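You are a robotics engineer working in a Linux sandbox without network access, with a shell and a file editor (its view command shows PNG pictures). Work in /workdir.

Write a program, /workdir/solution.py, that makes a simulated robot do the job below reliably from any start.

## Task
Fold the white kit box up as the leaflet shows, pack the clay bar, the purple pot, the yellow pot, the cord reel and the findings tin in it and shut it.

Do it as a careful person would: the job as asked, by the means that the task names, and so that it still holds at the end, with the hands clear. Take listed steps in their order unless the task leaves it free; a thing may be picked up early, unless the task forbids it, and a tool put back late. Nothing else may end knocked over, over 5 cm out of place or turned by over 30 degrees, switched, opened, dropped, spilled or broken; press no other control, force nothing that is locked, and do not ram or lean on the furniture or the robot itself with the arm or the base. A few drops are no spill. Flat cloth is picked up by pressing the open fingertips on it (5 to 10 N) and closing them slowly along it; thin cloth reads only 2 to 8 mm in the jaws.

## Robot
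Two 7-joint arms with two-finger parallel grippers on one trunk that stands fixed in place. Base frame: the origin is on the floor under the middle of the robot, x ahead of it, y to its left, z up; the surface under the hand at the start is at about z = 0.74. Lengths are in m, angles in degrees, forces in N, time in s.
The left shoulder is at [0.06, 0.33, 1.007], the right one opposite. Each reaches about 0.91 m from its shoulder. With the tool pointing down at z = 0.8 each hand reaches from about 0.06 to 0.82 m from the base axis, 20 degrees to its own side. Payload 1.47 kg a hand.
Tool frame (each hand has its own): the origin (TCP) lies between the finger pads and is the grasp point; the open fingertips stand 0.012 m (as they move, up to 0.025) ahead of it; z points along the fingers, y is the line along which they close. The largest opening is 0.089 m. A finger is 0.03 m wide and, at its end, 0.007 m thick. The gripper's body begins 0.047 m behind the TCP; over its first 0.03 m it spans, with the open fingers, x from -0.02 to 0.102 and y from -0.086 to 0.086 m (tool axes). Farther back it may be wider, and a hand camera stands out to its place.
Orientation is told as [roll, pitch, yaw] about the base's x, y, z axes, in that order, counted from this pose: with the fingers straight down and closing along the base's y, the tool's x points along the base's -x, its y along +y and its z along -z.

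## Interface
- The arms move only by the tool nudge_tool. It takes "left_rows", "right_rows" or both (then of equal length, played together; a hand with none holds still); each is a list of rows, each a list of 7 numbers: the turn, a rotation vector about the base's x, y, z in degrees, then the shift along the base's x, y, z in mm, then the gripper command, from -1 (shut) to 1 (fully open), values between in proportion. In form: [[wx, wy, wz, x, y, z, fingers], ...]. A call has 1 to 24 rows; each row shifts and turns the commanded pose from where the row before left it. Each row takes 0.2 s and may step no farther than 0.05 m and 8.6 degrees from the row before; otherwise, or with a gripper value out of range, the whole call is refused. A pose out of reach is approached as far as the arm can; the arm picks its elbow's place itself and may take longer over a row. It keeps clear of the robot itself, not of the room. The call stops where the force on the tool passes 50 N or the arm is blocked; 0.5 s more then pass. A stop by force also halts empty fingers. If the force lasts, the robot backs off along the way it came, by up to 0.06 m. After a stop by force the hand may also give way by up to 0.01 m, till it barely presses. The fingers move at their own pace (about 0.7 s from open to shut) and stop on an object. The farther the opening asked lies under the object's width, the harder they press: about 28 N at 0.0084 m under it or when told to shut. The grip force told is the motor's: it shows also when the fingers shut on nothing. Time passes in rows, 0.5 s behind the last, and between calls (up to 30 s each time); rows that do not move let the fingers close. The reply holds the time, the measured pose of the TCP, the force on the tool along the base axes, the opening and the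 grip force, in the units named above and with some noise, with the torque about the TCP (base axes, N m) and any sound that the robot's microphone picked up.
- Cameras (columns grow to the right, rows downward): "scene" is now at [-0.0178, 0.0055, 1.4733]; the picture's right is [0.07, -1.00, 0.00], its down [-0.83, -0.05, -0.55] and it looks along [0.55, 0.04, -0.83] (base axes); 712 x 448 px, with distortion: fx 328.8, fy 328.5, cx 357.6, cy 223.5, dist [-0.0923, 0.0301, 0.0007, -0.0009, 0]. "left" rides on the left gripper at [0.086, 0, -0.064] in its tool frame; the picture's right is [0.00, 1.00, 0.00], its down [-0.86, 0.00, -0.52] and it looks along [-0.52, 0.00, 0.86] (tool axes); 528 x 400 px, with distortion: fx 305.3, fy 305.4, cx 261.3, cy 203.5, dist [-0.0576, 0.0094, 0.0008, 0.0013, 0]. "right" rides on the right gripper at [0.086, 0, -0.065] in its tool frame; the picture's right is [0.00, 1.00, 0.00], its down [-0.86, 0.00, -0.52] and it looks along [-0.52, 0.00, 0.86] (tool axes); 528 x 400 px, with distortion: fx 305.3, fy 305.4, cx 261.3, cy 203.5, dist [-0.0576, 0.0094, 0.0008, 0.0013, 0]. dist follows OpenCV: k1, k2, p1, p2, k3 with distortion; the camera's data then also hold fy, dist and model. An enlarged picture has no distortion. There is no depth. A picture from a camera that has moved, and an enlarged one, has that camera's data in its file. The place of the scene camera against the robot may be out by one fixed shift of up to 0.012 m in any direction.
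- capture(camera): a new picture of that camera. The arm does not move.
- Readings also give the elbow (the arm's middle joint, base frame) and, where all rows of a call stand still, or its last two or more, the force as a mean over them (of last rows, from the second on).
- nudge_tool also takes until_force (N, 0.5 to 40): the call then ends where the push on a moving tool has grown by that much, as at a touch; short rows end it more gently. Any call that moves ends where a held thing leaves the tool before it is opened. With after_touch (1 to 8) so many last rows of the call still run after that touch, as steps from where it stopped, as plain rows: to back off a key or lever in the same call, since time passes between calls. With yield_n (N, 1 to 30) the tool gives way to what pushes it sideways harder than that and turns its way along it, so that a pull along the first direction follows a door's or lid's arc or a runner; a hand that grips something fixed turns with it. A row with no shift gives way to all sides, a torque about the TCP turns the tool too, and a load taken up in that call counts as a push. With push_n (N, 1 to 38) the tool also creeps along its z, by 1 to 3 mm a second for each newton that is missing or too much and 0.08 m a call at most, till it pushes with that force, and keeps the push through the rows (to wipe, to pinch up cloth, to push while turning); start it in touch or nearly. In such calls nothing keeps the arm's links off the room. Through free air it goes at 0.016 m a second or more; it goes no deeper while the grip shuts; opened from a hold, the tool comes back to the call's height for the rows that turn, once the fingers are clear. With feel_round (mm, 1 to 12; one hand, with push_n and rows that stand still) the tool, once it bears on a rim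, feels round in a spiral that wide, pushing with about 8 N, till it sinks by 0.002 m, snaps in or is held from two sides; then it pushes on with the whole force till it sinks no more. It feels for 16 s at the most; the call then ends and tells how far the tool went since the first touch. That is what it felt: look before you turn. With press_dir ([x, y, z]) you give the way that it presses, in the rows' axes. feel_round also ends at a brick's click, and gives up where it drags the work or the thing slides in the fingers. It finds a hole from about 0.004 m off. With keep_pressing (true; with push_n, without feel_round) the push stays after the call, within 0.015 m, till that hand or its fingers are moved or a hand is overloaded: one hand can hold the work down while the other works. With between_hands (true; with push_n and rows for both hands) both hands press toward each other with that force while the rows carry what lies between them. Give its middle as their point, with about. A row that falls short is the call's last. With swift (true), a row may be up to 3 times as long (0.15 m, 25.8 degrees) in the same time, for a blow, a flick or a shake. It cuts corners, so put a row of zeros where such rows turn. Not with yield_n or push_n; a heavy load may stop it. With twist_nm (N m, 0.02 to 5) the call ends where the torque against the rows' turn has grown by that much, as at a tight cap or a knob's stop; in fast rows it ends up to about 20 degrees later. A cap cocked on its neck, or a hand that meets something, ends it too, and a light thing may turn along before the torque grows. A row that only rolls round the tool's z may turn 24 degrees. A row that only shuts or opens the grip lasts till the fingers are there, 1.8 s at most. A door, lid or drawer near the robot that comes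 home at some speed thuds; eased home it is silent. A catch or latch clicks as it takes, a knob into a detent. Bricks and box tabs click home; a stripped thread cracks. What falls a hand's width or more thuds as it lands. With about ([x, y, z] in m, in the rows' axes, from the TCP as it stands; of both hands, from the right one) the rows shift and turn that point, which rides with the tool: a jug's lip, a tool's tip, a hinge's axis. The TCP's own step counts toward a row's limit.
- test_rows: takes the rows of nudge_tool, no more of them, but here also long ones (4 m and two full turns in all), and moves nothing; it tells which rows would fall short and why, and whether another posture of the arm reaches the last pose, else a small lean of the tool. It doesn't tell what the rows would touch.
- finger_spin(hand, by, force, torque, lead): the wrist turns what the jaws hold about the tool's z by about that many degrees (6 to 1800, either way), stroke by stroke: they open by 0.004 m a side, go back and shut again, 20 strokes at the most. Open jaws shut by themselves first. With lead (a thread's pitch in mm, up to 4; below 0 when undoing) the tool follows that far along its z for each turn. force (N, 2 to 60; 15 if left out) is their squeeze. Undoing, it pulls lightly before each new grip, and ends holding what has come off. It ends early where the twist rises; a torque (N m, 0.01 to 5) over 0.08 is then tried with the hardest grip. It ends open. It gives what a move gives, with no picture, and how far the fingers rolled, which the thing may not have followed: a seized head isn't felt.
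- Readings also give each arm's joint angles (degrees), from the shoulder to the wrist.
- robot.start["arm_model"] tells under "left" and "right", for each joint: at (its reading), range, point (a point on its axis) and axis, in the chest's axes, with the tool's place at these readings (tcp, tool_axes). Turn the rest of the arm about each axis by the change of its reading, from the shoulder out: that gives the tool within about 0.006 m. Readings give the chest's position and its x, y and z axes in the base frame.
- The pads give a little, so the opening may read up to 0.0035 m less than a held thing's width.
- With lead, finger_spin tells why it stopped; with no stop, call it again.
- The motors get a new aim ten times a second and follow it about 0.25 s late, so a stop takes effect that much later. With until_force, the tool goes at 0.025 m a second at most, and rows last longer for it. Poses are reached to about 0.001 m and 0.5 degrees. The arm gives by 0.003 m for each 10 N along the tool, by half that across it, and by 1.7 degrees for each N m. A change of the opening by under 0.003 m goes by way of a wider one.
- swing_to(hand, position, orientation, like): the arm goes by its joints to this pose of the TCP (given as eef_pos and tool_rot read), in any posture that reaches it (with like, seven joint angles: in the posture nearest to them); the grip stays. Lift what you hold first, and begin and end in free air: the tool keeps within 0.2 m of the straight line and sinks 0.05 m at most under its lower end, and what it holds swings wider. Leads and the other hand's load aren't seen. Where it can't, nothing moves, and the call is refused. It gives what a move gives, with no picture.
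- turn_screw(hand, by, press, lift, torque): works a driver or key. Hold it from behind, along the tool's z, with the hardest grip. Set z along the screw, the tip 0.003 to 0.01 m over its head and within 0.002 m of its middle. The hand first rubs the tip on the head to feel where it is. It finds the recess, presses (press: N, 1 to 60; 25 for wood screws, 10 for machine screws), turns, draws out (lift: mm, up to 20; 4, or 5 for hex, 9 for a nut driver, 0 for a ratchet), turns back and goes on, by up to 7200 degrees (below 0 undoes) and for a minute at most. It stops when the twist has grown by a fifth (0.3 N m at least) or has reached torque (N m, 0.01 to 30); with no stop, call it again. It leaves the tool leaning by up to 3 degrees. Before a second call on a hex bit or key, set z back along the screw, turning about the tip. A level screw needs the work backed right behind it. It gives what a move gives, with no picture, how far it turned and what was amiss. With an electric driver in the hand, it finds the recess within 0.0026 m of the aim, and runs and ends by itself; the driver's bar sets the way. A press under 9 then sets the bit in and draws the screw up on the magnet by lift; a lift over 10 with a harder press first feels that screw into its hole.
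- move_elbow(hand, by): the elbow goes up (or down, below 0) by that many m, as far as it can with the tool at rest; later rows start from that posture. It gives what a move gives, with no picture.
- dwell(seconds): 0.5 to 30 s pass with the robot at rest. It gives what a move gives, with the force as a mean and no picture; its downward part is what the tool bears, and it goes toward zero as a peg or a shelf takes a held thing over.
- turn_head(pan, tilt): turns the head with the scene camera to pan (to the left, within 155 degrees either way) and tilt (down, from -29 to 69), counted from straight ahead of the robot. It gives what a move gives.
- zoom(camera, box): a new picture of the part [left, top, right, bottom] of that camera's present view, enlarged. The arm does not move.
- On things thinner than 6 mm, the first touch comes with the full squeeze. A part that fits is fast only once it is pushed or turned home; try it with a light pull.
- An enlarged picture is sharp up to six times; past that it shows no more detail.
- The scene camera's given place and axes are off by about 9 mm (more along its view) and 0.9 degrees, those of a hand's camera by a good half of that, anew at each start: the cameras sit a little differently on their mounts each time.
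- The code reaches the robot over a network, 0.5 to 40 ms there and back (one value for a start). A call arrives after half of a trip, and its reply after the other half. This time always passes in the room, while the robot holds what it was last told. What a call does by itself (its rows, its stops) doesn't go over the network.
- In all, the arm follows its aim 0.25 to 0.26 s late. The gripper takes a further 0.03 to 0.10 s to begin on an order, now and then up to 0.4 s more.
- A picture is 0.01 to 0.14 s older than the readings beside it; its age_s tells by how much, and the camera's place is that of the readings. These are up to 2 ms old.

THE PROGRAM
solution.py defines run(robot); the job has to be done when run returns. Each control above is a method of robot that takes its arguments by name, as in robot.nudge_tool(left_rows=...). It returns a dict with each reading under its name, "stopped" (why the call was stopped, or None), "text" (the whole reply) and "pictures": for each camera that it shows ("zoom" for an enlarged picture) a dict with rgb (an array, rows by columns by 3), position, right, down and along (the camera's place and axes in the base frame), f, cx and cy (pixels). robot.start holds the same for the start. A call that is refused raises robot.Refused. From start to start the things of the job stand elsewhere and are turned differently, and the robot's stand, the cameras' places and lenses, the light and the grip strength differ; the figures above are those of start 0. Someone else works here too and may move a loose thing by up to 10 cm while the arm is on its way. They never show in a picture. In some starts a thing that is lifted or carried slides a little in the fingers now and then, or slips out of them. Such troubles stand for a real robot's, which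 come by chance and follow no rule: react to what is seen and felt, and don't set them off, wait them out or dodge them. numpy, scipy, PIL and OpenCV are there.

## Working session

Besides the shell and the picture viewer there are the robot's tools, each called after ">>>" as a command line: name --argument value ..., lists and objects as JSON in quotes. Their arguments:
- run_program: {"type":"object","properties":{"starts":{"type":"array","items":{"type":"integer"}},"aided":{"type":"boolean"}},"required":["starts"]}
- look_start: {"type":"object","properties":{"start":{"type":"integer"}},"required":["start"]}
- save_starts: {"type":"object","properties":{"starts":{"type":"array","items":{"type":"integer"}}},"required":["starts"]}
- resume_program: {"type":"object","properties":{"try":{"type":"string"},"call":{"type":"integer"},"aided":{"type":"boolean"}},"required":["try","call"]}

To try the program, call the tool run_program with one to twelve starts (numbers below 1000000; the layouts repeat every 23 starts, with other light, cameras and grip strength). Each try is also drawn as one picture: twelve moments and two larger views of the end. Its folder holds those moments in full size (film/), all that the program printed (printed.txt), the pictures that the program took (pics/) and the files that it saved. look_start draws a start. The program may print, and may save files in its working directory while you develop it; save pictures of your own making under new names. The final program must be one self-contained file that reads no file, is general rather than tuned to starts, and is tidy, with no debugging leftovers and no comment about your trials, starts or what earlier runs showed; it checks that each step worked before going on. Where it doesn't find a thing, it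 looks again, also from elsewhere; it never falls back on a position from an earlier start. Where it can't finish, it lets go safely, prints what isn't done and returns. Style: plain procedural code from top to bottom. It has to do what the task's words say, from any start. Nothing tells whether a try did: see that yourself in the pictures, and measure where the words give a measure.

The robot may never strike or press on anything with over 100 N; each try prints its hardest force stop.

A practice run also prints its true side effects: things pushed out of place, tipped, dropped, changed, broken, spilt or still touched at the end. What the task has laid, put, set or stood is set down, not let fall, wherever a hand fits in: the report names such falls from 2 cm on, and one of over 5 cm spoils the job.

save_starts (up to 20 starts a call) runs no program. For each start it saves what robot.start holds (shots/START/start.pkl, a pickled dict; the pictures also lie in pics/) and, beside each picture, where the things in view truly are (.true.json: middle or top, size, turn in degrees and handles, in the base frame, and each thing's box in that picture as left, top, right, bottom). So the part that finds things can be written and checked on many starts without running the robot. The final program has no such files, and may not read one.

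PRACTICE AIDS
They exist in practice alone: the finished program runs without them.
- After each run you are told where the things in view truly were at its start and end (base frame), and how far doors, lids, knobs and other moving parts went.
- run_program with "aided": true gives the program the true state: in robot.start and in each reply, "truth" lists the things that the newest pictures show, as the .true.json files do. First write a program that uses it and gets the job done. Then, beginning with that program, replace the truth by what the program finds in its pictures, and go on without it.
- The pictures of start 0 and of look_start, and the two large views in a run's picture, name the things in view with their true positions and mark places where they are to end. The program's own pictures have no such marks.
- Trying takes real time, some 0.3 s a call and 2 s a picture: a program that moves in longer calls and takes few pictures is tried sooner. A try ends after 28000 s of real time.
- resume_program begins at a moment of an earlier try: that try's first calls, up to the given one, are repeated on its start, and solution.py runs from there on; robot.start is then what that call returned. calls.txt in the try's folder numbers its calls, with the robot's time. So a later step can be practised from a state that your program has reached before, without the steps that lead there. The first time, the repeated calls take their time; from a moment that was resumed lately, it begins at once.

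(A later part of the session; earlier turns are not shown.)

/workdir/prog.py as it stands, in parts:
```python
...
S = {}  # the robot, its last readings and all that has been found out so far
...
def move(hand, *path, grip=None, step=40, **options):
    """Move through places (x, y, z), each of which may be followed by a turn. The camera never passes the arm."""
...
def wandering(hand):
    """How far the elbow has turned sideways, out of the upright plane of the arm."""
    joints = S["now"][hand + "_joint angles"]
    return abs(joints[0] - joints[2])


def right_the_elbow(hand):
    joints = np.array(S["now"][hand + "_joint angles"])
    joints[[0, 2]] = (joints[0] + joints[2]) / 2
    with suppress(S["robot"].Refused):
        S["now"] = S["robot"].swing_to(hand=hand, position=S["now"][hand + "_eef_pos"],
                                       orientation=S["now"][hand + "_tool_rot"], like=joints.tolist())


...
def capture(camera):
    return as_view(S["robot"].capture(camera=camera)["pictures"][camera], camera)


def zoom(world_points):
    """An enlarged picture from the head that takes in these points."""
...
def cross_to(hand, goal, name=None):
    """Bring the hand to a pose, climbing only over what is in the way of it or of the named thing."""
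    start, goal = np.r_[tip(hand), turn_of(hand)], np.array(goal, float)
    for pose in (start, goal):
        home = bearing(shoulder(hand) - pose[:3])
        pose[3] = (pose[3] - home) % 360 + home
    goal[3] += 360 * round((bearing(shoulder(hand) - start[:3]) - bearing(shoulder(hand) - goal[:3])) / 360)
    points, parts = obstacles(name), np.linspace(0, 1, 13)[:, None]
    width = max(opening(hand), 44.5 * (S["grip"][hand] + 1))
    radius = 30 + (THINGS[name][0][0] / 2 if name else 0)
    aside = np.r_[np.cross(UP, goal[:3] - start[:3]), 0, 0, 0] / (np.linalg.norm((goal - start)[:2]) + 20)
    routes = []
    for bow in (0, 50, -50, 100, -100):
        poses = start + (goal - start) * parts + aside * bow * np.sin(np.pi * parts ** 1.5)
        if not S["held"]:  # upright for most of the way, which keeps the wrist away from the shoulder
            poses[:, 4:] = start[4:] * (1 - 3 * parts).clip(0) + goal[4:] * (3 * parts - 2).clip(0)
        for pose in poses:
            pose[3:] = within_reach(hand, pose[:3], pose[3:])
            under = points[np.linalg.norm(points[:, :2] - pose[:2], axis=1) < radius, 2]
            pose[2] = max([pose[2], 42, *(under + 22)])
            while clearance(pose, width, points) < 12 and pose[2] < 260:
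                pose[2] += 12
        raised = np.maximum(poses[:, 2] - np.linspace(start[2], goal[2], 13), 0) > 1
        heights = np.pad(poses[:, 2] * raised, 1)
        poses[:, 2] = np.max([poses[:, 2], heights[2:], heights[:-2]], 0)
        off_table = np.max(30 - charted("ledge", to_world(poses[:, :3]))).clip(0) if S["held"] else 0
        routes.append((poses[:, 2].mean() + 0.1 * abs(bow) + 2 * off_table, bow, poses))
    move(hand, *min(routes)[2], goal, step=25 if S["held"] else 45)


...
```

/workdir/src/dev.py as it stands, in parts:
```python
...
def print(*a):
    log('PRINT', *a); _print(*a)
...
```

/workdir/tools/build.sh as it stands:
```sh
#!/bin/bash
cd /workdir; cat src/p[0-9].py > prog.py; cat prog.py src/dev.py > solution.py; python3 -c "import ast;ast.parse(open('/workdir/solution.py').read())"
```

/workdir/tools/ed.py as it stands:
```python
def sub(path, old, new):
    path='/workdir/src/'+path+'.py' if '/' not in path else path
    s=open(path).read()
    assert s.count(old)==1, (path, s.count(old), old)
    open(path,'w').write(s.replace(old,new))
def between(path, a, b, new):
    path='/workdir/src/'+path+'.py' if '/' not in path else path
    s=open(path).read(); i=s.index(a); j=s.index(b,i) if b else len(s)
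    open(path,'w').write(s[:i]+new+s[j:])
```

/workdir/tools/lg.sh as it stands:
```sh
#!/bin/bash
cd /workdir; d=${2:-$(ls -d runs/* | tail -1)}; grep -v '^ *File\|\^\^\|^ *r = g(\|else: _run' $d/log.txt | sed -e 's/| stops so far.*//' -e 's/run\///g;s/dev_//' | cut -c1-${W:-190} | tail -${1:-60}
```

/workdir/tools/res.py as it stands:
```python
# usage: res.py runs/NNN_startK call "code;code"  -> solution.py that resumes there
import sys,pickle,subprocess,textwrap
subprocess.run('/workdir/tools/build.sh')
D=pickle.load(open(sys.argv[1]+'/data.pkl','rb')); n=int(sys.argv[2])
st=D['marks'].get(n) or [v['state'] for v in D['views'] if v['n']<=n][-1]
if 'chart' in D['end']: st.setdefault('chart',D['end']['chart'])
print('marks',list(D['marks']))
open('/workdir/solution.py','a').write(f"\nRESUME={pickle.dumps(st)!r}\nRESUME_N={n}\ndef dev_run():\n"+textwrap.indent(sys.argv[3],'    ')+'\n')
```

```bash
cd /workdir; cat > /tmp/e4.py <<'EOF'
exec(open('tools/ed.py').read())
sub('p7', '''    move(hand, *min(routes)[2], goal, step=25 if S["held"] else 45)
''', '''    poses = min(routes)[2]
    if not S["held"] and wandering(hand) > 32:  # left as it is, the elbow would swing outward on the way
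        move(hand, *poses[:5], step=45)
        right_the_elbow(hand)
        poses = poses[5:]
    move(hand, *poses, goal, step=25 if S["held"] else 45)
''')
EOF
python3 /tmp/e4.py; python3 tools/res.py runs/087_start42 373 "
globals()['JOINTS']=1
once(pack,'yellow pot')
once(pack,'cord reel')
"; awk 'length>120' prog.py
```

```text
marks [0, 4, 39, 50, 73, 92, 119, 142, 165, 188, 218, 239, 260, 280, 301, 318, 341, 373, 417, 440, 459]
```

>>> resume_program --try "087_start42" --call 373 --aided true

```text
start 42: the program ran to its end; ended at 825 s after 49 calls; force stops 0; side effects: none; picture: runs/089_start42/film.png
truly, at the start (base frame, m): white kit box middle [0.568, 0.067, 0.741], turned -102.0 degrees; clay bar middle [0.734, -0.202, 0.751], turned -162.0 degrees; white kit box inside top [0.57, 0.067, 0.743], turned -102.0 degrees; purple pot middle [0.881, -0.238, 0.752], turned 87.0 degrees; yellow pot middle [0.831, -0.108, 0.752], turned -5.0 degrees; cord reel middle [0.609, -0.184, 0.752], turned -114.0 degrees; findings tin middle [0.542, -0.147, 0.75], turned -175.0 degrees; white kit box inner wall middle [0.415, 0.1, 0.741], turned to 0.0 degrees (shut 90.0, open 0.0); white kit box wall top middle [0.442, 0.095, 0.741], turned to -0.0 degrees (shut 90.0, open 0.0); white kit box front wall middle [0.469, 0.089, 0.741], turned to -0.0 degrees (shut 90.0, open 0.0); white kit box left front ear middle [0.492, 0.2, 0.741], turned to -0.0 degrees (shut 90.0, open 0.0); white kit box left side middle [0.592, 0.178, 0.741], turned to 0.0 degrees (shut 90.0, open 0.0); white kit box right front ear middle [0.444, -0.022, 0.741], turned to -0.0 degrees (shut 90.0, open 0.0); white kit box right side middle [0.544, -0.044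, 0.741], turned to 0.0 degrees (shut 90.0, open 0.0); white kit box left back ear middle [0.691, 0.156, 0.741], turned to 0.0 degrees (shut 90.0, open 0.0); white kit box back wall middle [0.667, 0.045, 0.741], turned to -0.0 degrees (shut 90.0, open 0.0)
truly, at the end (base frame, m): white kit box middle [0.407, 0.044, 0.741], turned -86.0 degrees; clay bar middle [0.458, 0.049, 0.754], turned -85.0 degrees; white kit box inside top [0.409, 0.044, 0.743], turned -86.0 degrees; purple pot middle [0.418, 0.082, 0.755], turned 64.0 degrees; yellow pot middle [0.425, 0.01, 0.755], turned -17.0 degrees; cord reel middle [0.37, 0.077, 0.755], turned -114.0 degrees; findings tin middle [0.542, -0.147, 0.75], turned -175.0 degrees; leaflet middle [0.61, -0.358, 0.873], turned -180.0 degrees; white kit box left lid wing middle [0.569, 0.139, 0.826], turned to 92.9 degrees (shut 90.0, open 0.0); white kit box lid flap middle [0.636, 0.06, 0.868], turned to 72.8 degrees (shut 90.0, open 0.0); white kit box lid middle [0.583, 0.056, 0.809], turned to -0.5 degrees (shut 90.0, open 0.0); white kit box right lid wing middle [0.581, -0.028, 0.826], turned to 90.2 degrees (shut 90.0, open 0.0); white kit box left back ear middle [0.477, 0.111, 0.766], turned to 86.3 degrees (shut 90.0, open 0.0); white kit box left side middle [0.401, 0.133, 0.766], turned to 89.0 degrees (shut 90.0, open 0.0); white kit box back wall middle [0.504, 0.051, 0.755], turned to 34.5 degrees (shut 90.0, open 0.0); white kit box right side middle [0.414, -0.046, 0.766], turned to 89.1 degrees (shut 90.0, open 0.0)
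truly, parts that move: white kit box inner wall turns from 90 (shut) to 0 (open) degrees: 0 at the start, 0 to 91.5 on the way, 91.5 at the end; white kit box wall top turns from 90 (shut) to 0 (open) degrees: -0 at the start, -0 to 87.7 on the way, 87.7 at the end; white kit box front wall turns from 90 (shut) to 0 (open) degrees: -0 at the start, -0 to 89.4 on the way, 89.4 at the end; white kit box left front ear turns from 90 (shut) to 0 (open) degrees: -0 at the start, -0 to -0 on the way, -0 at the end; white kit box left side turns from 90 (shut) to 0 (open) degrees: 0 at the start, 0 to 89 on the way, 89 at the end; white kit box right front ear turns from 90 (shut) to 0 (open) degrees: -0 at the start, -0 to -0 on the way, -0 at the end; white kit box right side turns from 90 (shut) to 0 (open) degrees: 0 at the start, 0 to 89.1 on the way, 89.1 at the end; white kit box left back ear turns from 90 (shut) to 0 (open) degrees: 0 at the start, 0 to 86.3 on the way, 86.3 at the end
```

```bash
cd /workdir; W=170 tools/lg.sh 70 | grep -v '^ spot\|search_box\|fit_box\|see_thing' | sed -e 's/ f\[[^]]*\]//' | grep -E 'park|cross_to|END|TROUBLE'
```

```text
391 [769] park/cross_to/move: R[49.5 -140.8 162.2] w48 e-259 J[102.7, 9.5, -74.8] 
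392 [771] park/cross_to/right_the_elbow: R[49.8 -140.8 162.1] w48 e-297 J[26.3, 2.7, 4.0] 
393 [773] park/cross_to/move: R[113.3 -352.9 339.9] w48 e-323 J[12.4, 1.8, -9.0] 
394 [774] set_down/park/right_the_elbow: R[113.3 -352.6 339.8] w48 e-323 J[12.5, 1.8, -9.0] 
395 [775] park_both/park/right_the_elbow: R[113.3 -352.6 339.8] w48 e-323 J[12.5, 1.8, -9.0] 
396 [776] park_both/park/right_the_elbow: L[155.6 246.7 338.2] 
398 [781] park_both/park/right_the_elbow: R[114.8 -352.5 339.8] w48 off[1 0 0 0] e-323 J[12.5, 1.8, -9.0] 
399 [782] park_both/park/right_the_elbow: L[156.2 246.9 338.2] 
402 [791] make_way/park/right_the_elbow: L[156.3 246.8 338.2] 
403 [795] pick_up/cross_to/move: R[184.9 -243.2 55.5] w56 e-276 J[17.4, 28.7, -3.0] 
410 [807] set_down/cross_to/move: R[-29.9 24.1 75.1] w40 e-230 J[44.1, 16.6, 7.9] 
411 [808] set_down/cross_to/move: R[-39.1 35.9 47. ] w40 e-219 J[45.4, 20.2, 8.1] 
416 [818] park/cross_to/move: R[16.7 -93.3 163.7] w49 e-293 J[33.9, 1.5, 3.4] 
417 [819] park/cross_to/right_the_elbow: R[16.9 -93.3 163.3] w49 e-294 J[34.0, 1.6, 3.4] 
418 [822] park/cross_to/move: R[113.8 -353.6 339.8] w49 e-322 J[16.3, 1.5, -13.3] 
419 [823] set_down/park/right_the_elbow: R[113.7 -353.3 339.8] w49 e-325 J[16.4, 1.4, -13.2] 
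420 [824] park_both/park/right_the_elbow: R[113.7 -353.3 339.7] w49 e-325 J[16.4, 1.4, -13.2] 
421 [825] park_both/park/right_the_elbow: L[156.3 246.9 338.2] 
END real 117 elbow -325.5
```

```bash
cd /workdir; ls view pics | head -40; ls runs | head -8; ls runs/001*/pics 2>/dev/null | head -20
```

```text
pics:

view:
a.png
b.png
003_start12
004_start12
005_start12
006_start12
007_start0
008_start0
009_start0
010_start0
```

```bash
cd /workdir; cat > solution.py <<'EOF'
import cv2, numpy as np
def run(robot):
    robot.turn_head(pan=-20, tilt=42)
    p = robot.capture(camera="scene")["pictures"]["scene"]
    pts = np.array([[0.895, -0.049, 0.873]])
    l = (pts[0] - p["position"]) @ np.array([p["right"], p["down"], p["along"]]).T
    u, v = l[0] / l[2] * p["f"] + p["cx"], l[1] / l[2] * p["f"] + p["cy"]
    z = robot.zoom(camera="scene", box=[int(u - 110), int(v - 69), int(u + 110), int(v + 69)])["pictures"]["zoom"]
    cv2.imwrite("leaf.png", cv2.resize(np.uint8(z["rgb"])[..., ::-1], None, fx=1.8, fy=1.8, interpolation=cv2.INTER_CUBIC))
EOF
grep -n "^1[0-9] \|^[0-9] " runs/084_start44/calls.txt | head -8
```

```text
1:1 1.2 s nudge_tool
2:2 2.4 s nudge_tool
3:3 6.1 s swing_to
4:4 9.7 s swing_to
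5:5 10.7 s turn_head
6:6 10.8 s capture
7:7 13.3 s turn_head
8:8 16.8 s nudge_tool
```

>>> resume_program --try "084_start44" --call 4

```text
start 44: the program ran to its end; ended at 11 s after 3 calls; force stops 0; side effects: none; picture: runs/090_start44/film.png
truly, at the start (base frame, m): white kit box middle [0.556, -0.033, 0.741], turned -31.0 degrees; clay bar middle [0.773, -0.007, 0.751], turned -75.0 degrees; white kit box inside top [0.556, -0.031, 0.743], turned -31.0 degrees; purple pot middle [0.862, 0.228, 0.752], turned 116.0 degrees; yellow pot middle [0.859, 0.064, 0.752], turned 29.0 degrees; cord reel middle [0.692, -0.277, 0.752], turned 69.0 degrees; findings tin middle [0.707, -0.125, 0.75], turned 145.0 degrees; white kit box left back ear middle [0.51, 0.112, 0.741], turned to 0.0 degrees (shut 90.0, open 0.0); white kit box inner wall middle [0.475, -0.167, 0.741], turned to -0.0 degrees (shut 90.0, open 0.0); white kit box wall top middle [0.489, -0.143, 0.741], turned to -0.0 degrees (shut 90.0, open 0.0); white kit box front wall middle [0.503, -0.12, 0.741], turned to -0.0 degrees (shut 90.0, open 0.0); white kit box left side middle [0.458, 0.026, 0.741], turned to 0.0 degrees (shut 90.0, open 0.0); white kit box left lid wing middle [0.57, 0.192, 0.741], turned to 0.0 degrees (shut 90.0, open 0.0); white kit box left front ear middle [0.406, -0.062, 0.741], turned to -0.0 degrees (shut 90.0, open 0.0); white kit box right front ear middle [0.6, -0.179, 0.741], turned to -0.0 degrees (shut 90.0, open 0.0); white kit box back wall middle [0.608, 0.054, 0.741], turned to -0.0 degrees (shut 90.0, open 0.0)
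truly, at the end (base frame, m): white kit box middle [0.556, -0.033, 0.741], turned -31.0 degrees; clay bar middle [0.773, -0.007, 0.751], turned -75.0 degrees; white kit box inside top [0.556, -0.031, 0.743], turned -31.0 degrees; purple pot middle [0.862, 0.228, 0.752], turned 116.0 degrees; yellow pot middle [0.859, 0.064, 0.752], turned 29.0 degrees; cord reel middle [0.692, -0.277, 0.752], turned 69.0 degrees; findings tin middle [0.707, -0.125, 0.75], turned 145.0 degrees; white kit box inner wall middle [0.475, -0.167, 0.741], turned to -0.0 degrees (shut 90.0, open 0.0); white kit box wall top middle [0.489, -0.143, 0.741], turned to -0.0 degrees (shut 90.0, open 0.0); white kit box left lid wing middle [0.57, 0.192, 0.741], turned to 0.0 degrees (shut 90.0, open 0.0); white kit box front wall middle [0.503, -0.12, 0.741], turned to -0.0 degrees (shut 90.0, open 0.0); white kit box left back ear middle [0.51, 0.112, 0.741], turned to 0.0 degrees (shut 90.0, open 0.0); white kit box right front ear middle [0.6, -0.179, 0.741], turned to -0.0 degrees (shut 90.0, open 0.0); white kit box left front ear middle [0.406, -0.062, 0.741], turned to -0.0 degrees (shut 90.0, open 0.0)
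truly, parts that move: white kit box left back ear turns from 90 (shut) to 0 (open) degrees: 0 at the start, 0 to 0 on the way, 0 at the end; white kit box inner wall turns from 90 (shut) to 0 (open) degrees: -0 at the start, -0 to -0 on the way, -0 at the end; white kit box wall top turns from 90 (shut) to 0 (open) degrees: -0 at the start, -0 to -0 on the way, -0 at the end; white kit box front wall turns from 90 (shut) to 0 (open) degrees: -0 at the start, -0 to -0 on the way, -0 at the end; white kit box left side turns from 90 (shut) to 0 (open) degrees: 0 at the start, 0 to 0 on the way, 0 at the end; white kit box left lid wing turns from 90 (shut) to 0 (open) degrees: 0 at the start, 0 to 0 on the way, 0 at the end; white kit box left front ear turns from 90 (shut) to 0 (open) degrees: -0 at the start, -0 to -0 on the way, -0 at the end; white kit box right front ear turns from 90 (shut) to 0 (open) degrees: -0 at the start, -0 to -0 on the way, -0 at the end
```

View /workdir/runs/090_start44/leaf.png

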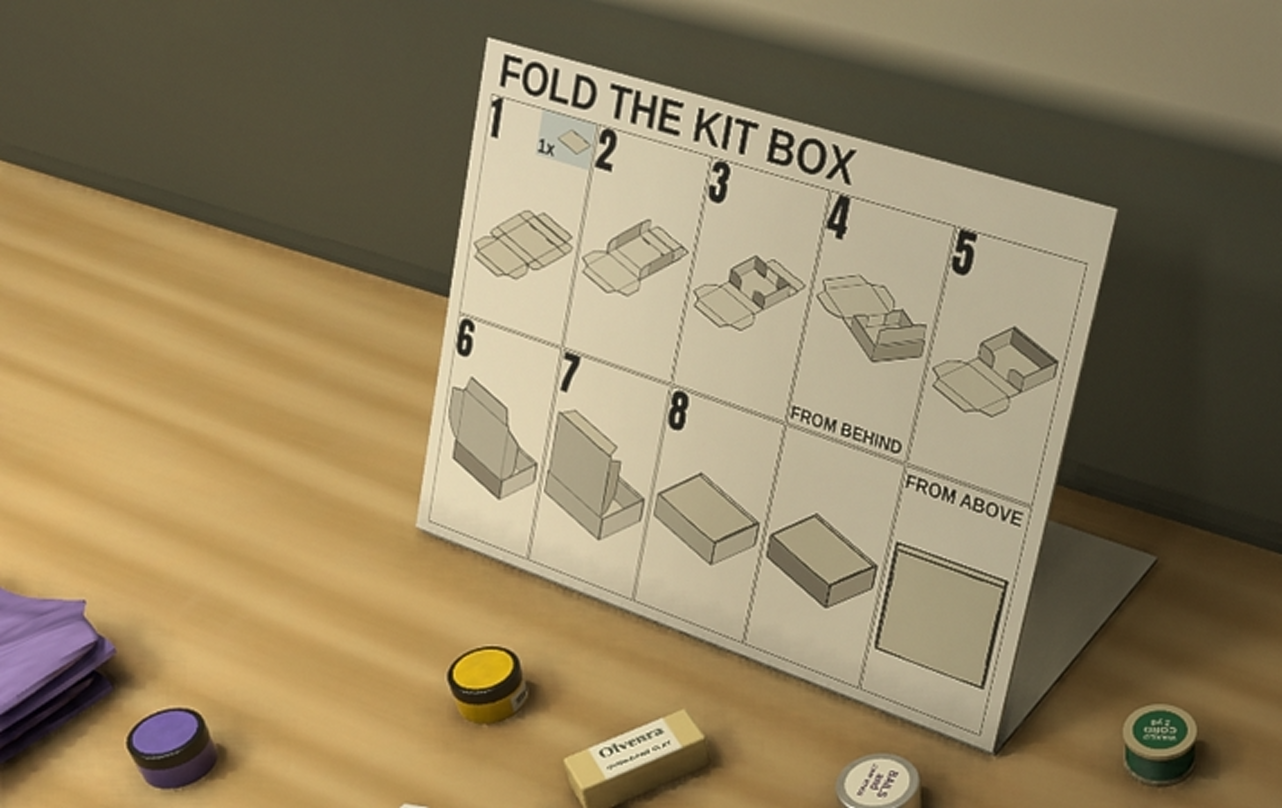

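```bash
cd /workdir; grep -h "PRINT Trouble in pack\|PRINT Trouble in place\|thud" runs/0[6-8]*/log.txt | sed -e 's/^.*heard/heard/' | cut -c1-110 | sort | uniq -c | sort -rn | head -30; grep -l "slipped\|thud" runs/*/log.txt; grep -l "folded, packed" runs/*/log.txt | wc -l
```

```text
     15 PRINT Trouble in pack: the purple pot is out of reach
      8 PRINT Trouble in pack: the box was lost from sight
      6 PRINT Trouble in pack: the clay bar has moved
      5 PRINT Trouble in place_box: the clay bar has moved
      5 PRINT Trouble in pack: there is no room for the fingers round the purple pot
      4 PRINT Trouble in place_box: it found no way there; nothing moved
      4 PRINT Trouble in pack: the cord reel does not go into the tray
      3 PRINT Trouble in pack: the cord reel has moved
      3 PRINT Trouble in pack: stopped in row 3 (right hand): the arm was blocked (forearm on something outside); the 
      3 PRINT Trouble in pack: stopped in row 14 (right hand): the arm was blocked (forearm on something outside); the
      2 PRINT Trouble in pack: stopped in row 5 (right hand): the arm was blocked (forearm on something outside); the 
      2 PRINT Trouble in pack: stopped in row 4 (right hand): the arm was blocked (forearm on something outside); the 
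      2 PRINT Trouble in pack: a place was out of reach
      1 heard: thud
      1 PRINT Trouble in place_box: a place was out of reach
      1 PRINT Trouble in pack: the yellow pot has moved
      1 PRINT Trouble in pack: the findings tin has moved
      1 PRINT Trouble in pack: the box did not slide into reach
      1 PRINT Trouble in pack: stopped in row 8 (right hand): the arm was blocked (forearm on something outside); the 
      1 PRINT Trouble in pack: stopped in row 7 (right hand): the arm was blocked (forearm on something outside); the 
      1 PRINT Trouble in pack: stopped in row 13 (right hand): the arm was blocked (forearm on something outside); the
runs/050_start17/log.txt
runs/066_start1/log.txt
24
```

```bash
cd /workdir; cat tools/build.sh; cat src/p9.py; wc -l src/*.py
```

```text
#!/bin/bash
cd /workdir; cat src/p[0-9].py > prog.py; cat prog.py src/dev.py > solution.py; python3 -c "import ast;ast.parse(open('/workdir/solution.py').read())"


# ---------------------------------------------------------------- the job

def lift_clear(hand):
    if opening(hand) > 1 and S["now"][hand + "_grip_force"] > 5:
        shift(hand, (0, 0, 0), grip=min((opening(hand) + 12) / 44.5 - 1, 1))
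    if tip(hand)[2] < 130:
        shift(hand, (0, 0, 20), 2)
        shift(hand, (0, 0, 150 - tip(hand)[2]), 8, until_force=15)
    if wandering(hand) > 32:
        right_the_elbow(hand)


def back_off():
    """Stand a carried thing on the table, let go of everything and lift both hands clear."""
    if S["held"] and holding(S["held"][1], S["held"][3]):
        hand = S["held"][1]
        try:
            shift(hand, (0, 0, 15), 2)
            stand_aside(S["box"])
        except (RuntimeError, S["robot"].Refused):
            shift(hand, (0, 0, -tip(hand)[2]), 24, until_force=3)
    S["held"] = None
    for hand in sorted(SIGN, key=lambda hand: -np.hypot(*tip(hand)[:2])):
        with suppress(RuntimeError):  # one arm may be in the other's way until that one has risen too
            lift_clear(hand)
    park_both()


def recover():
    """After a trouble: back off, see how things stand, and bring the box back if it has been moved."""
    back_off()
    if "chart" not in S:
        return
    view = look()
    if S["panel"] not in (None, "front", "flap", "lid"):
        measure_fold(view, S["panel"], np.arange(0, 131, 1.5), family(S["panel"]))
    if S["stage"] and S["placed"] is not None and np.linalg.norm((S["box"] - S["placed"]) * (1, 1, 3)) > 45:
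        place_box(S["stage"])


def attempt(step, *arguments):
    """Do a step, several times if need be. Tells whether it was done."""
    for tries in range(5):
        try:
            if tries:
                recover()
            step(*arguments)
            return True
        except (RuntimeError, S["robot"].Refused) as trouble:
            print(f"Trouble in {step.__name__}: {trouble}")
    return False


STEPS = [
    ("raise the arms", raise_arms),
    ("find the box", find_box),
    ("look over the table", survey),
    ("fold the left side up", fold_side, "left"),
    ("bring the card into reach", place_box, "tray"),
    ("fold the right side up", fold_side, "right"),
    ("fold the right ears in", fold_ears, "right"),
    ("fold the left ears in", fold_ears, "left"),
    ("fold the front up", raise_front),
    ("lock the front over the ears", lock_front),
    ("bring the lid into reach", place_box, "lid"),
    ("fold the flap", crease_flap),
    ("fold the right wing", crease_wing, "right"),
    ("fold the left wing", crease_wing, "left"),
    ("raise the back and the lid", raise_lid),
    *[("pack the " + name, pack, name) for name in THINGS],
    ("shut the lid", shut_lid),
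]


def run(robot):
    S.update(robot=robot, now=robot.start, table=740.0, box=np.zeros(3), grip={"left": 1, "right": 1}, clicks=0,
             folds=dict.fromkeys(PANELS, 0.0), steady=set(PANELS), panel=None, stage=None, placed=None,
             things={}, packed={}, held=None)
    for number, (_, step, *arguments) in enumerate(STEPS):
        if not attempt(step, *arguments):
            attempt(back_off)
            print("Not done: " + ", ".join(words for words, *_ in STEPS[number:]) + ".")
            return
    print("The box is folded, packed and shut.")
  121 src/dev.py
  253 src/p1.py
  391 src/p2.py
  185 src/p3.py
  121 src/p4.py
  223 src/p5.py
   49 src/p6.py
  299 src/p7.py
   68 src/p8.py
   86 src/p9.py
 1796 total
```

```bash
cd /workdir; python3 - <<'E'
exec(open('tools/ed.py').read())
sub('p9','''        except (RuntimeError, S["robot"].Refused) as trouble:
            print(f"Trouble''','''        except (RuntimeError, ValueError, cv2.error, S["robot"].Refused) as trouble:
            print(f"Trouble''')
E
tools/build.sh; cp prog.py solution.py; awk 'length>120' prog.py | wc -l; wc -l solution.py; grep -n "open(\|truth\|pickle" solution.py | head; python3 -m pyflakes solution.py 2>&1 | head
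```

```text
0
1675 solution.py
python3.13: No module named pyflakes
```

>>> run_program --starts '[60,55,58,63,64]'

```text
start 60: the program ran to its end; ended at 885 s after 413 calls; force stops 0; side effects: none; picture: runs/091_start60/film.png
truly, at the start (base frame, m): white kit box middle [0.471, 0.044, 0.741], turned -87.0 degrees; clay bar middle [0.464, -0.212, 0.751], turned -99.0 degrees; white kit box inside top [0.472, 0.045, 0.743], turned -87.0 degrees; purple pot middle [0.764, -0.217, 0.752], turned 124.0 degrees; yellow pot middle [0.609, -0.14, 0.752], turned 35.0 degrees; cord reel middle [0.527, -0.209, 0.752], turned 6.0 degrees; findings tin middle [0.349, -0.191, 0.75], turned 114.0 degrees; white kit box front wall middle [0.37, 0.038, 0.741], turned to -0.0 degrees (shut 90.0, open 0.0); white kit box right side middle [0.478, -0.069, 0.741], turned to 0.0 degrees (shut 90.0, open 0.0); white kit box back wall middle [0.572, 0.051, 0.741], turned to -0.0 degrees (shut 90.0, open 0.0); white kit box wall top middle [0.342, 0.037, 0.741], turned to -0.0 degrees (shut 90.0, open 0.0); white kit box left side middle [0.464, 0.158, 0.741], turned to 0.0 degrees (shut 90.0, open 0.0); white kit box right front ear middle [0.375, -0.075, 0.741], turned to -0.0 degrees (shut 90.0, open 0.0); white kit box inner wall middle [0.314, 0.035, 0.741], turned to 0.0 degrees (shut 90.0, open 0.0); white kit box right back ear middle [0.578, -0.063, 0.741], turned to 0.0 degrees (shut 90.0, open 0.0); white kit box left front ear middle [0.362, 0.152, 0.741], turned to -0.0 degrees (shut 90.0, open 0.0)
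truly, at the end (base frame, m): white kit box middle [0.408, 0.037, 0.741], turned -86.0 degrees; purple pot middle [0.419, 0.073, 0.755], turned 63.0 degrees; yellow pot middle [0.425, 0.0, 0.755], turned 22.0 degrees; findings tin middle [0.376, 0.0, 0.753], turned 173.0 degrees; white kit box left side middle [0.401, 0.126, 0.766], turned to 89.7 degrees (shut 90.0, open 0.0); white kit box left lid wing middle [0.407, 0.12, 0.768], turned to 94.3 degrees (shut 90.0, open 0.0); white kit box right side middle [0.414, -0.052, 0.766], turned to 89.7 degrees (shut 90.0, open 0.0); white kit box right lid wing middle [0.418, -0.047, 0.768], turned to 90.3 degrees (shut 90.0, open 0.0); leaflet middle [0.602, -0.361, 0.873], turned -180.0 degrees; white kit box left front ear middle [0.33, 0.092, 0.766], turned to 89.6 degrees (shut 90.0, open 0.0); white kit box left back ear middle [0.477, 0.104, 0.766], turned to 89.5 degrees (shut 90.0, open 0.0); white kit box right back ear middle [0.485, -0.019, 0.766], turned to 89.5 degrees (shut 90.0, open 0.0); white kit box lid middle [0.415, 0.038, 0.787], turned to 95.0 degrees (shut 90.0, open 0.0); white kit box wall top middle [0.334, 0.032, 0.791], turned to 86.8 degrees (shut 90.0, open 0.0); white kit box right front ear middle [0.339, -0.028, 0.766], turned to 89.6 degrees (shut 90.0, open 0.0); white kit box inner wall middle [0.338, 0.032, 0.767], turned to 92.3 degrees (shut 90.0, open 0.0)
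truly, parts that move: white kit box front wall turns from 90 (shut) to 0 (open) degrees: -0 at the start, -0.1 to 90.6 on the way, 89.4 at the end; white kit box right side turns from 90 (shut) to 0 (open) degrees: 0 at the start, 0 to 123.7 on the way, 89.7 at the end; white kit box back wall turns from 90 (shut) to 0 (open) degrees: -0 at the start, -0.1 to 90.5 on the way, 87.6 at the end; white kit box wall top turns from 90 (shut) to 0 (open) degrees: -0 at the start, -0 to 89.2 on the way, 86.8 at the end; white kit box left side turns from 90 (shut) to 0 (open) degrees: 0 at the start, 0 to 126.8 on the way, 89.7 at the end; white kit box right front ear turns from 90 (shut) to 0 (open) degrees: -0 at the start, -0 to 160.7 on the way, 89.6 at the end; white kit box inner wall turns from 90 (shut) to 0 (open) degrees: 0 at the start, 0 to 110.2 on the way, 92.3 at the end; white kit box right back ear turns from 90 (shut) to 0 (open) degrees: 0 at the start, 0 to 161.1 on the way, 89.5 at the end
The box is folded, packed and shut.

start 55: the program ran to its end; ended at 936 s after 436 calls; force stops 0; side effects: none; picture: runs/091_start55/film.png
truly, at the start (base frame, m): white kit box middle [0.583, 0.093, 0.741], turned -25.0 degrees; clay bar middle [0.729, -0.109, 0.751], turned 162.0 degrees; white kit box inside top [0.584, 0.094, 0.743], turned -25.0 degrees; purple pot middle [0.824, 0.213, 0.752], turned 65.0 degrees; yellow pot middle [0.782, 0.054, 0.752], turned 51.0 degrees; cord reel middle [0.581, -0.285, 0.752], turned 38.0 degrees; findings tin middle [0.608, -0.172, 0.75], turned 53.0 degrees; white kit box left side middle [0.48, 0.14, 0.741], turned to 0.0 degrees (shut 90.0, open 0.0); white kit box inner wall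 middle [0.517, -0.05, 0.741], turned to -0.0 degrees (shut 90.0, open 0.0); white kit box left back ear middle [0.522, 0.232, 0.741], turned to 0.0 degrees (shut 90.0, open 0.0); white kit box wall top middle [0.529, -0.025, 0.741], turned to -0.0 degrees (shut 90.0, open 0.0); white kit box left front ear middle [0.437, 0.047, 0.741], turned to -0.0 degrees (shut 90.0, open 0.0); white kit box front wall middle [0.541, 0.001, 0.741], turned to -0.0 degrees (shut 90.0, open 0.0); white kit box right front ear middle [0.643, -0.048, 0.741], turned to -0.0 degrees (shut 90.0, open 0.0); white kit box back wall middle [0.625, 0.184, 0.741], turned to -0.0 degrees (shut 90.0, open 0.0); white kit box left lid wing middle [0.573, 0.318, 0.741], turned to 0.0 degrees (shut 90.0, open 0.0)
truly, at the end (base frame, m): white kit box middle [0.409, -0.022, 0.741], turned -77.0 degrees; yellow pot middle [0.431, -0.055, 0.755], turned 85.0 degrees; white kit box left side middle [0.39, 0.065, 0.766], turned to 89.7 degrees (shut 90.0, open 0.0); white kit box left lid wing middle [0.396, 0.061, 0.768], turned to 93.6 degrees (shut 90.0, open 0.0); white kit box left back ear middle [0.468, 0.054, 0.766], turned to 89.5 degrees (shut 90.0, open 0.0); white kit box left front ear middle [0.325, 0.02, 0.766], turned to 89.6 degrees (shut 90.0, open 0.0); white kit box lid middle [0.416, -0.02, 0.787], turned to 95.0 degrees (shut 90.0, open 0.0); white kit box right side middle [0.429, -0.109, 0.766], turned to 89.7 degrees (shut 90.0, open 0.0); white kit box right lid wing middle [0.433, -0.103, 0.768], turned to 90.7 degrees (shut 90.0, open 0.0); white kit box back wall middle [0.485, -0.005, 0.766], turned to 87.6 degrees (shut 90.0, open 0.0); white kit box wall top middle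 [0.338, -0.038, 0.791], turned to 86.7 degrees (shut 90.0, open 0.0); white kit box right back ear middle [0.495, -0.066, 0.766], turned to 89.5 degrees (shut 90.0, open 0.0); white kit box lid flap middle [0.346, -0.036, 0.764], turned to 84.7 degrees (shut 90.0, open 0.0); white kit box inner wall middle [0.341, -0.037, 0.767], turned to 92.5 degrees (shut 90.0, open 0.0); white kit box front wall middle [0.334, -0.039, 0.766], turned to 89.4 degrees (shut 90.0, open 0.0)
truly, parts that move: white kit box left side turns from 90 (shut) to 0 (open) degrees: 0 at the start, 0 to 124.8 on the way, 89.7 at the end; white kit box inner wall turns from 90 (shut) to 0 (open) degrees: -0 at the start, -0 to 110.5 on the way, 92.5 at the end; white kit box left back ear turns from 90 (shut) to 0 (open) degrees: 0 at the start, 0 to 163.9 on the way, 89.5 at the end; white kit box wall top turns from 90 (shut) to 0 (open) degrees: -0 at the start, -0 to 88.8 on the way, 86.7 at the end; white kit box left front ear turns from 90 (shut) to 0 (open) degrees: -0 at the start, -0 to 162.4 on the way, 89.6 at the end; white kit box front wall turns from 90 (shut) to 0 (open) degrees: -0 at the start, -0 to 90.6 on the way, 89.4 at the end; white kit box right front ear turns from 90 (shut) to 0 (open) degrees: -0 at the start, -0 to 161 on the way, 89.6 at the end; white kit box back wall turns from 90 (shut) to 0 (open) degrees: -0 at the start, -0.4 to 90.5 on the way, 87.6 at the end
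Trouble in pack: the cord reel has moved
The box is folded, packed and shut.

start 58: the program ran to its end; ended at 993 s after 460 calls; force stops 0; side effects: none; picture: runs/091_start58/film.png
truly, at the start (base frame, m): white kit box middle [0.521, 0.164, 0.741], turned -45.0 degrees; clay bar middle [0.721, 0.064, 0.751], turned -132.0 degrees; white kit box inside top [0.522, 0.165, 0.743], turned -45.0 degrees; purple pot middle [0.836, 0.215, 0.752], turned -30.0 degrees; yellow pot middle [0.787, 0.11, 0.752], turned 72.0 degrees; cord reel middle [0.537, -0.142, 0.752], turned -89.0 degrees; findings tin middle [0.592, -0.03, 0.75], turned 28.0 degrees; white kit box left side middle [0.441, 0.245, 0.741], turned to 0.0 degrees (shut 90.0, open 0.0); white kit box left front ear middle [0.368, 0.173, 0.741], turned to -0.0 degrees (shut 90.0, open 0.0); white kit box inner wall middle [0.409, 0.054, 0.741], turned to 0.0 degrees (shut 90.0, open 0.0); white kit box left back ear middle [0.513, 0.315, 0.741], turned to 0.0 degrees (shut 90.0, open 0.0); white kit box wall top middle [0.429, 0.073, 0.741], turned to -0.0 degrees (shut 90.0, open 0.0); white kit box right front ear middle [0.527, 0.011, 0.741], turned to -0.0 degrees (shut 90.0, open 0.0); white kit box front wall middle [0.449, 0.093, 0.741], turned to -0.0 degrees (shut 90.0, open 0.0); white kit box back wall middle [0.593, 0.235, 0.741], turned to -0.0 degrees (shut 90.0, open 0.0); white kit box left lid wing middle [0.591, 0.378, 0.741], turned to 0.0 degrees (shut 90.0, open 0.0)
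truly, at the end (base frame, m): white kit box middle [0.383, 0.082, 0.741], turned -83.0 degrees; white kit box inside top [0.384, 0.082, 0.743], turned -83.0 degrees; yellow pot middle [0.4, 0.046, 0.755], turned 95.0 degrees; white kit box left side middle [0.373, 0.171, 0.766], turned to 89.7 degrees (shut 90.0, open 0.0); white kit box left lid wing middle [0.378, 0.166, 0.769], turned to 93.6 degrees (shut 90.0, open 0.0); white kit box right side middle [0.393, -0.006, 0.766], turned to 89.7 degrees (shut 90.0, open 0.0); white kit box right lid wing middle [0.397, -0.001, 0.768], turned to 90.2 degrees (shut 90.0, open 0.0); white kit box left front ear middle [0.303, 0.133, 0.766], turned to 89.6 degrees (shut 90.0, open 0.0); white kit box right back ear middle [0.463, 0.029, 0.766], turned to 89.4 degrees (shut 90.0, open 0.0); white kit box left back ear middle [0.449, 0.152, 0.766], turned to 89.4 degrees (shut 90.0, open 0.0); white kit box right front ear middle [0.317, 0.014, 0.766], turned to 89.6 degrees (shut 90.0, open 0.0); white kit box lid middle [0.39, 0.083, 0.787], turned to 94.9 degrees (shut 90.0, open 0.0); white kit box wall top middle [0.31, 0.074, 0.791], turned to 86.8 degrees (shut 90.0, open 0.0); white kit box inner wall middle [0.313, 0.074, 0.767], turned to 92.4 degrees (shut 90.0, open 0.0); white kit box lid flap middle [0.318, 0.075, 0.764], turned to 84.8 degrees (shut 90.0, open 0.0); white kit box front wall middle [0.306, 0.073, 0.766], turned to 89.4 degrees (shut 90.0, open 0.0)
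truly, parts that move: white kit box left side turns from 90 (shut) to 0 (open) degrees: 0 at the start, 0 to 125 on the way, 89.7 at the end; white kit box left front ear turns from 90 (shut) to 0 (open) degrees: -0 at the start, -0 to 160.9 on the way, 89.6 at the end; white kit box inner wall turns from 90 (shut) to 0 (open) degrees: 0 at the start, 0 to 110.4 on the way, 92.4 at the end; white kit box left back ear turns from 90 (shut) to 0 (open) degrees: 0 at the start, 0 to 162.2 on the way, 89.4 at the end; white kit box wall top turns from 90 (shut) to 0 (open) degrees: -0 at the start, -0 to 89.2 on the way, 86.8 at the end; white kit box right front ear turns from 90 (shut) to 0 (open) degrees: -0 at the start, -0 to 162.4 on the way, 89.6 at the end; white kit box front wall turns from 90 (shut) to 0 (open) degrees: -0 at the start, -0.1 to 90.6 on the way, 89.4 at the end; white kit box back wall turns from 90 (shut) to 0 (open) degrees: -0 at the start, -0.1 to 90.5 on the way, 87.6 at the end
Trouble in pack: the clay bar has moved
The box is folded, packed and shut.

start 63: the program ran to its end; ended at 942 s after 440 calls; force stops 0; side effects: none; picture: runs/091_start63/film.png
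truly, at the start (base frame, m): white kit box middle [0.608, 0.191, 0.741], turned -26.0 degrees; clay bar middle [0.835, 0.153, 0.751], turned -155.0 degrees; white kit box inside top [0.609, 0.193, 0.743], turned -26.0 degrees; purple pot middle [0.904, 0.267, 0.752], turned -12.0 degrees; yellow pot middle [0.781, 0.091, 0.752], turned -153.0 degrees; cord reel middle [0.719, 0.001, 0.752], turned 66.0 degrees; findings tin middle [0.623, -0.168, 0.75], turned -75.0 degrees; white kit box inner wall middle [0.54, 0.05, 0.741], turned to 0.0 degrees (shut 90.0, open 0.0); white kit box wall top middle [0.552, 0.075, 0.741], turned to -0.0 degrees (shut 90.0, open 0.0); white kit box front wall middle [0.564, 0.1, 0.741], turned to -0.0 degrees (shut 90.0, open 0.0); white kit box left front ear middle [0.461, 0.149, 0.741], turned to -0.0 degrees (shut 90.0, open 0.0); white kit box right front ear middle [0.666, 0.049, 0.741], turned to -0.0 degrees (shut 90.0, open 0.0); white kit box left side middle [0.506, 0.241, 0.741], turned to 0.0 degrees (shut 90.0, open 0.0); white kit box left back ear middle [0.55, 0.331, 0.741], turned to 0.0 degrees (shut 90.0, open 0.0); white kit box right side middle [0.711, 0.141, 0.741], turned to 0.0 degrees (shut 90.0, open 0.0); white kit box back wall middle [0.653, 0.282, 0.741], turned to -0.0 degrees (shut 90.0, open 0.0)
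truly, at the end (base frame, m): white kit box middle [0.408, 0.121, 0.741], turned -94.0 degrees; yellow pot middle [0.419, 0.086, 0.755], turned -141.0 degrees; cord reel middle [0.374, 0.162, 0.755], turned 40.0 degrees; white kit box right lid wing middle [0.408, 0.037, 0.768], turned to 91.0 degrees (shut 90.0, open 0.0); white kit box left side middle [0.414, 0.21, 0.766], turned to 89.7 degrees (shut 90.0, open 0.0); white kit box right side middle [0.402, 0.032, 0.766], turned to 89.7 degrees (shut 90.0, open 0.0); white kit box left lid wing middle [0.418, 0.204, 0.768], turned to 94.1 degrees (shut 90.0, open 0.0); white kit box right back ear middle [0.478, 0.055, 0.766], turned to 89.4 degrees (shut 90.0, open 0.0); white kit box wall top middle [0.335, 0.126, 0.791], turned to 87.0 degrees (shut 90.0, open 0.0); white kit box lid middle [0.415, 0.121, 0.787], turned to 95.0 degrees (shut 90.0, open 0.0); white kit box inner wall middle [0.339, 0.126, 0.767], turned to 92.1 degrees (shut 90.0, open 0.0); white kit box front wall middle [0.331, 0.126, 0.766], turned to 89.4 degrees (shut 90.0, open 0.0); white kit box back wall middle [0.486, 0.116, 0.766], turned to 87.6 degrees (shut 90.0, open 0.0); white kit box lid flap middle [0.343, 0.125, 0.764], turned to 84.7 degrees (shut 90.0, open 0.0); white kit box left back ear middle [0.485, 0.178, 0.766], turned to 89.4 degrees (shut 90.0, open 0.0); white kit box right front ear middle [0.331, 0.066, 0.766], turned to 89.6 degrees (shut 90.0, open 0.0)
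truly, parts that move: white kit box inner wall turns from 90 (shut) to 0 (open) degrees: 0 at the start, 0 to 110.6 on the way, 92.1 at the end; white kit box wall top turns from 90 (shut) to 0 (open) degrees: -0 at the start, -0 to 89.3 on the way, 87 at the end; white kit box front wall turns from 90 (shut) to 0 (open) degrees: -0 at the start, -0 to 90.6 on the way, 89.4 at the end; white kit box left front ear turns from 90 (shut) to 0 (open) degrees: -0 at the start, -0 to 161 on the way, 89.6 at the end; white kit box right front ear turns from 90 (shut) to 0 (open) degrees: -0 at the start, -0 to 162.4 on the way, 89.6 at the end; white kit box left side turns from 90 (shut) to 0 (open) degrees: 0 at the start, 0 to 125.2 on the way, 89.7 at the end; white kit box left back ear turns from 90 (shut) to 0 (open) degrees: 0 at the start, 0 to 161.4 on the way, 89.4 at the end; white kit box right side turns from 90 (shut) to 0 (open) degrees: 0 at the start, 0 to 128.2 on the way, 89.7 at the end
The box is folded, packed and shut.

start 64: the program ran to its end; ended at 984 s after 463 calls; force stops 0; side effects: none; picture: runs/091_start64/film.png
truly, at the start (base frame, m): white kit box middle [0.546, 0.019, 0.741], turned -27.0 degrees; clay bar middle [0.749, -0.042, 0.751], turned -124.0 degrees; white kit box inside top [0.547, 0.02, 0.743], turned -27.0 degrees; purple pot middle [0.788, 0.085, 0.752], turned -102.0 degrees; yellow pot middle [0.863, 0.108, 0.752], turned -89.0 degrees; cord reel middle [0.844, -0.025, 0.752], turned 102.0 degrees; findings tin middle [0.694, -0.138, 0.75], turned 9.0 degrees; white kit box left back ear middle [0.49, 0.16, 0.741], turned to 0.0 degrees (shut 90.0, open 0.0); white kit box left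 lid wing middle [0.544, 0.244, 0.741], turned to 0.0 degrees (shut 90.0, open 0.0); white kit box left side middle [0.445, 0.07, 0.741], turned to 0.0 degrees (shut 90.0, open 0.0); white kit box back wall middle [0.592, 0.109, 0.741], turned to -0.0 degrees (shut 90.0, open 0.0); white kit box lid middle [0.635, 0.195, 0.741], turned to 0.0 degrees (shut 90.0, open 0.0); white kit box left front ear middle [0.399, -0.022, 0.741], turned to -0.0 degrees (shut 90.0, open 0.0); white kit box inner wall middle [0.476, -0.121, 0.741], turned to 0.0 degrees (shut 90.0, open 0.0); white kit box lid flap middle [0.676, 0.276, 0.741], turned to 0.0 degrees (shut 90.0, open 0.0); white kit box wall top middle [0.488, -0.097, 0.741], turned to -0.0 degrees (shut 90.0, open 0.0)
truly, at the end (base frame, m): white kit box middle [0.407, -0.025, 0.741], turned -71.0 degrees; yellow pot middle [0.43, -0.052, 0.755], turned -50.0 degrees; white kit box left lid wing middle [0.385, 0.056, 0.768], turned to 94.0 degrees (shut 90.0, open 0.0); white kit box left side middle [0.378, 0.06, 0.766], turned to 89.7 degrees (shut 90.0, open 0.0); white kit box left back ear middle [0.457, 0.057, 0.766], turned to 89.5 degrees (shut 90.0, open 0.0); white kit box right side middle [0.436, -0.109, 0.766], turned to 89.7 degrees (shut 90.0, open 0.0); white kit box right lid wing middle [0.438, -0.103, 0.768], turned to 91.9 degrees (shut 90.0, open 0.0); white kit box lid middle [0.413, -0.022, 0.787], turned to 94.7 degrees (shut 90.0, open 0.0); white kit box back wall middle [0.48, 0.0, 0.766], turned to 87.9 degrees (shut 90.0, open 0.0); white kit box left front ear middle [0.318, 0.009, 0.766], turned to 89.6 degrees (shut 90.0, open 0.0); white kit box wall top middle [0.337, -0.048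, 0.791], turned to 86.7 degrees (shut 90.0, open 0.0); white kit box lid flap middle [0.345, -0.045, 0.764], turned to 85.1 degrees (shut 90.0, open 0.0); white kit box inner wall middle [0.341, -0.047, 0.767], turned to 92.4 degrees (shut 90.0, open 0.0); white kit box front wall middle [0.334, -0.049, 0.766], turned to 89.4 degrees (shut 90.0, open 0.0)
truly, parts that move: white kit box left back ear turns from 90 (shut) to 0 (open) degrees: 0 at the start, 0 to 165 on the way, 89.5 at the end; white kit box left lid wing turns from 90 (shut) to 0 (open) degrees: 0 at the start, 0 to 162.4 on the way, 94 at the end; white kit box left side turns from 90 (shut) to 0 (open) degrees: 0 at the start, 0 to 122 on the way, 89.7 at the end; white kit box back wall turns from 90 (shut) to 0 (open) degrees: -0 at the start, -0.2 to 90.5 on the way, 87.9 at the end; white kit box lid turns from 90 (shut) to 0 (open) degrees: 0 at the start, -14.3 to 94.7 on the way, 94.7 at the end; white kit box left front ear turns from 90 (shut) to 0 (open) degrees: -0 at the start, -0 to 163.3 on the way, 89.6 at the end; white kit box inner wall turns from 90 (shut) to 0 (open) degrees: 0 at the start, 0 to 110.6 on the way, 92.4 at the end; white kit box lid flap turns from 90 (shut) to 0 (open) degrees: 0 at the start, 0 to 127.4 on the way, 85.1 at the end
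The box is folded, packed and shut.
```

```bash
cd /workdir; ls runs | tail -8; cmp prog.py solution.py && echo same
```

```text
088_start42
089_start42
090_start44
091_start55
091_start58
091_start60
091_start63
091_start64
same
```

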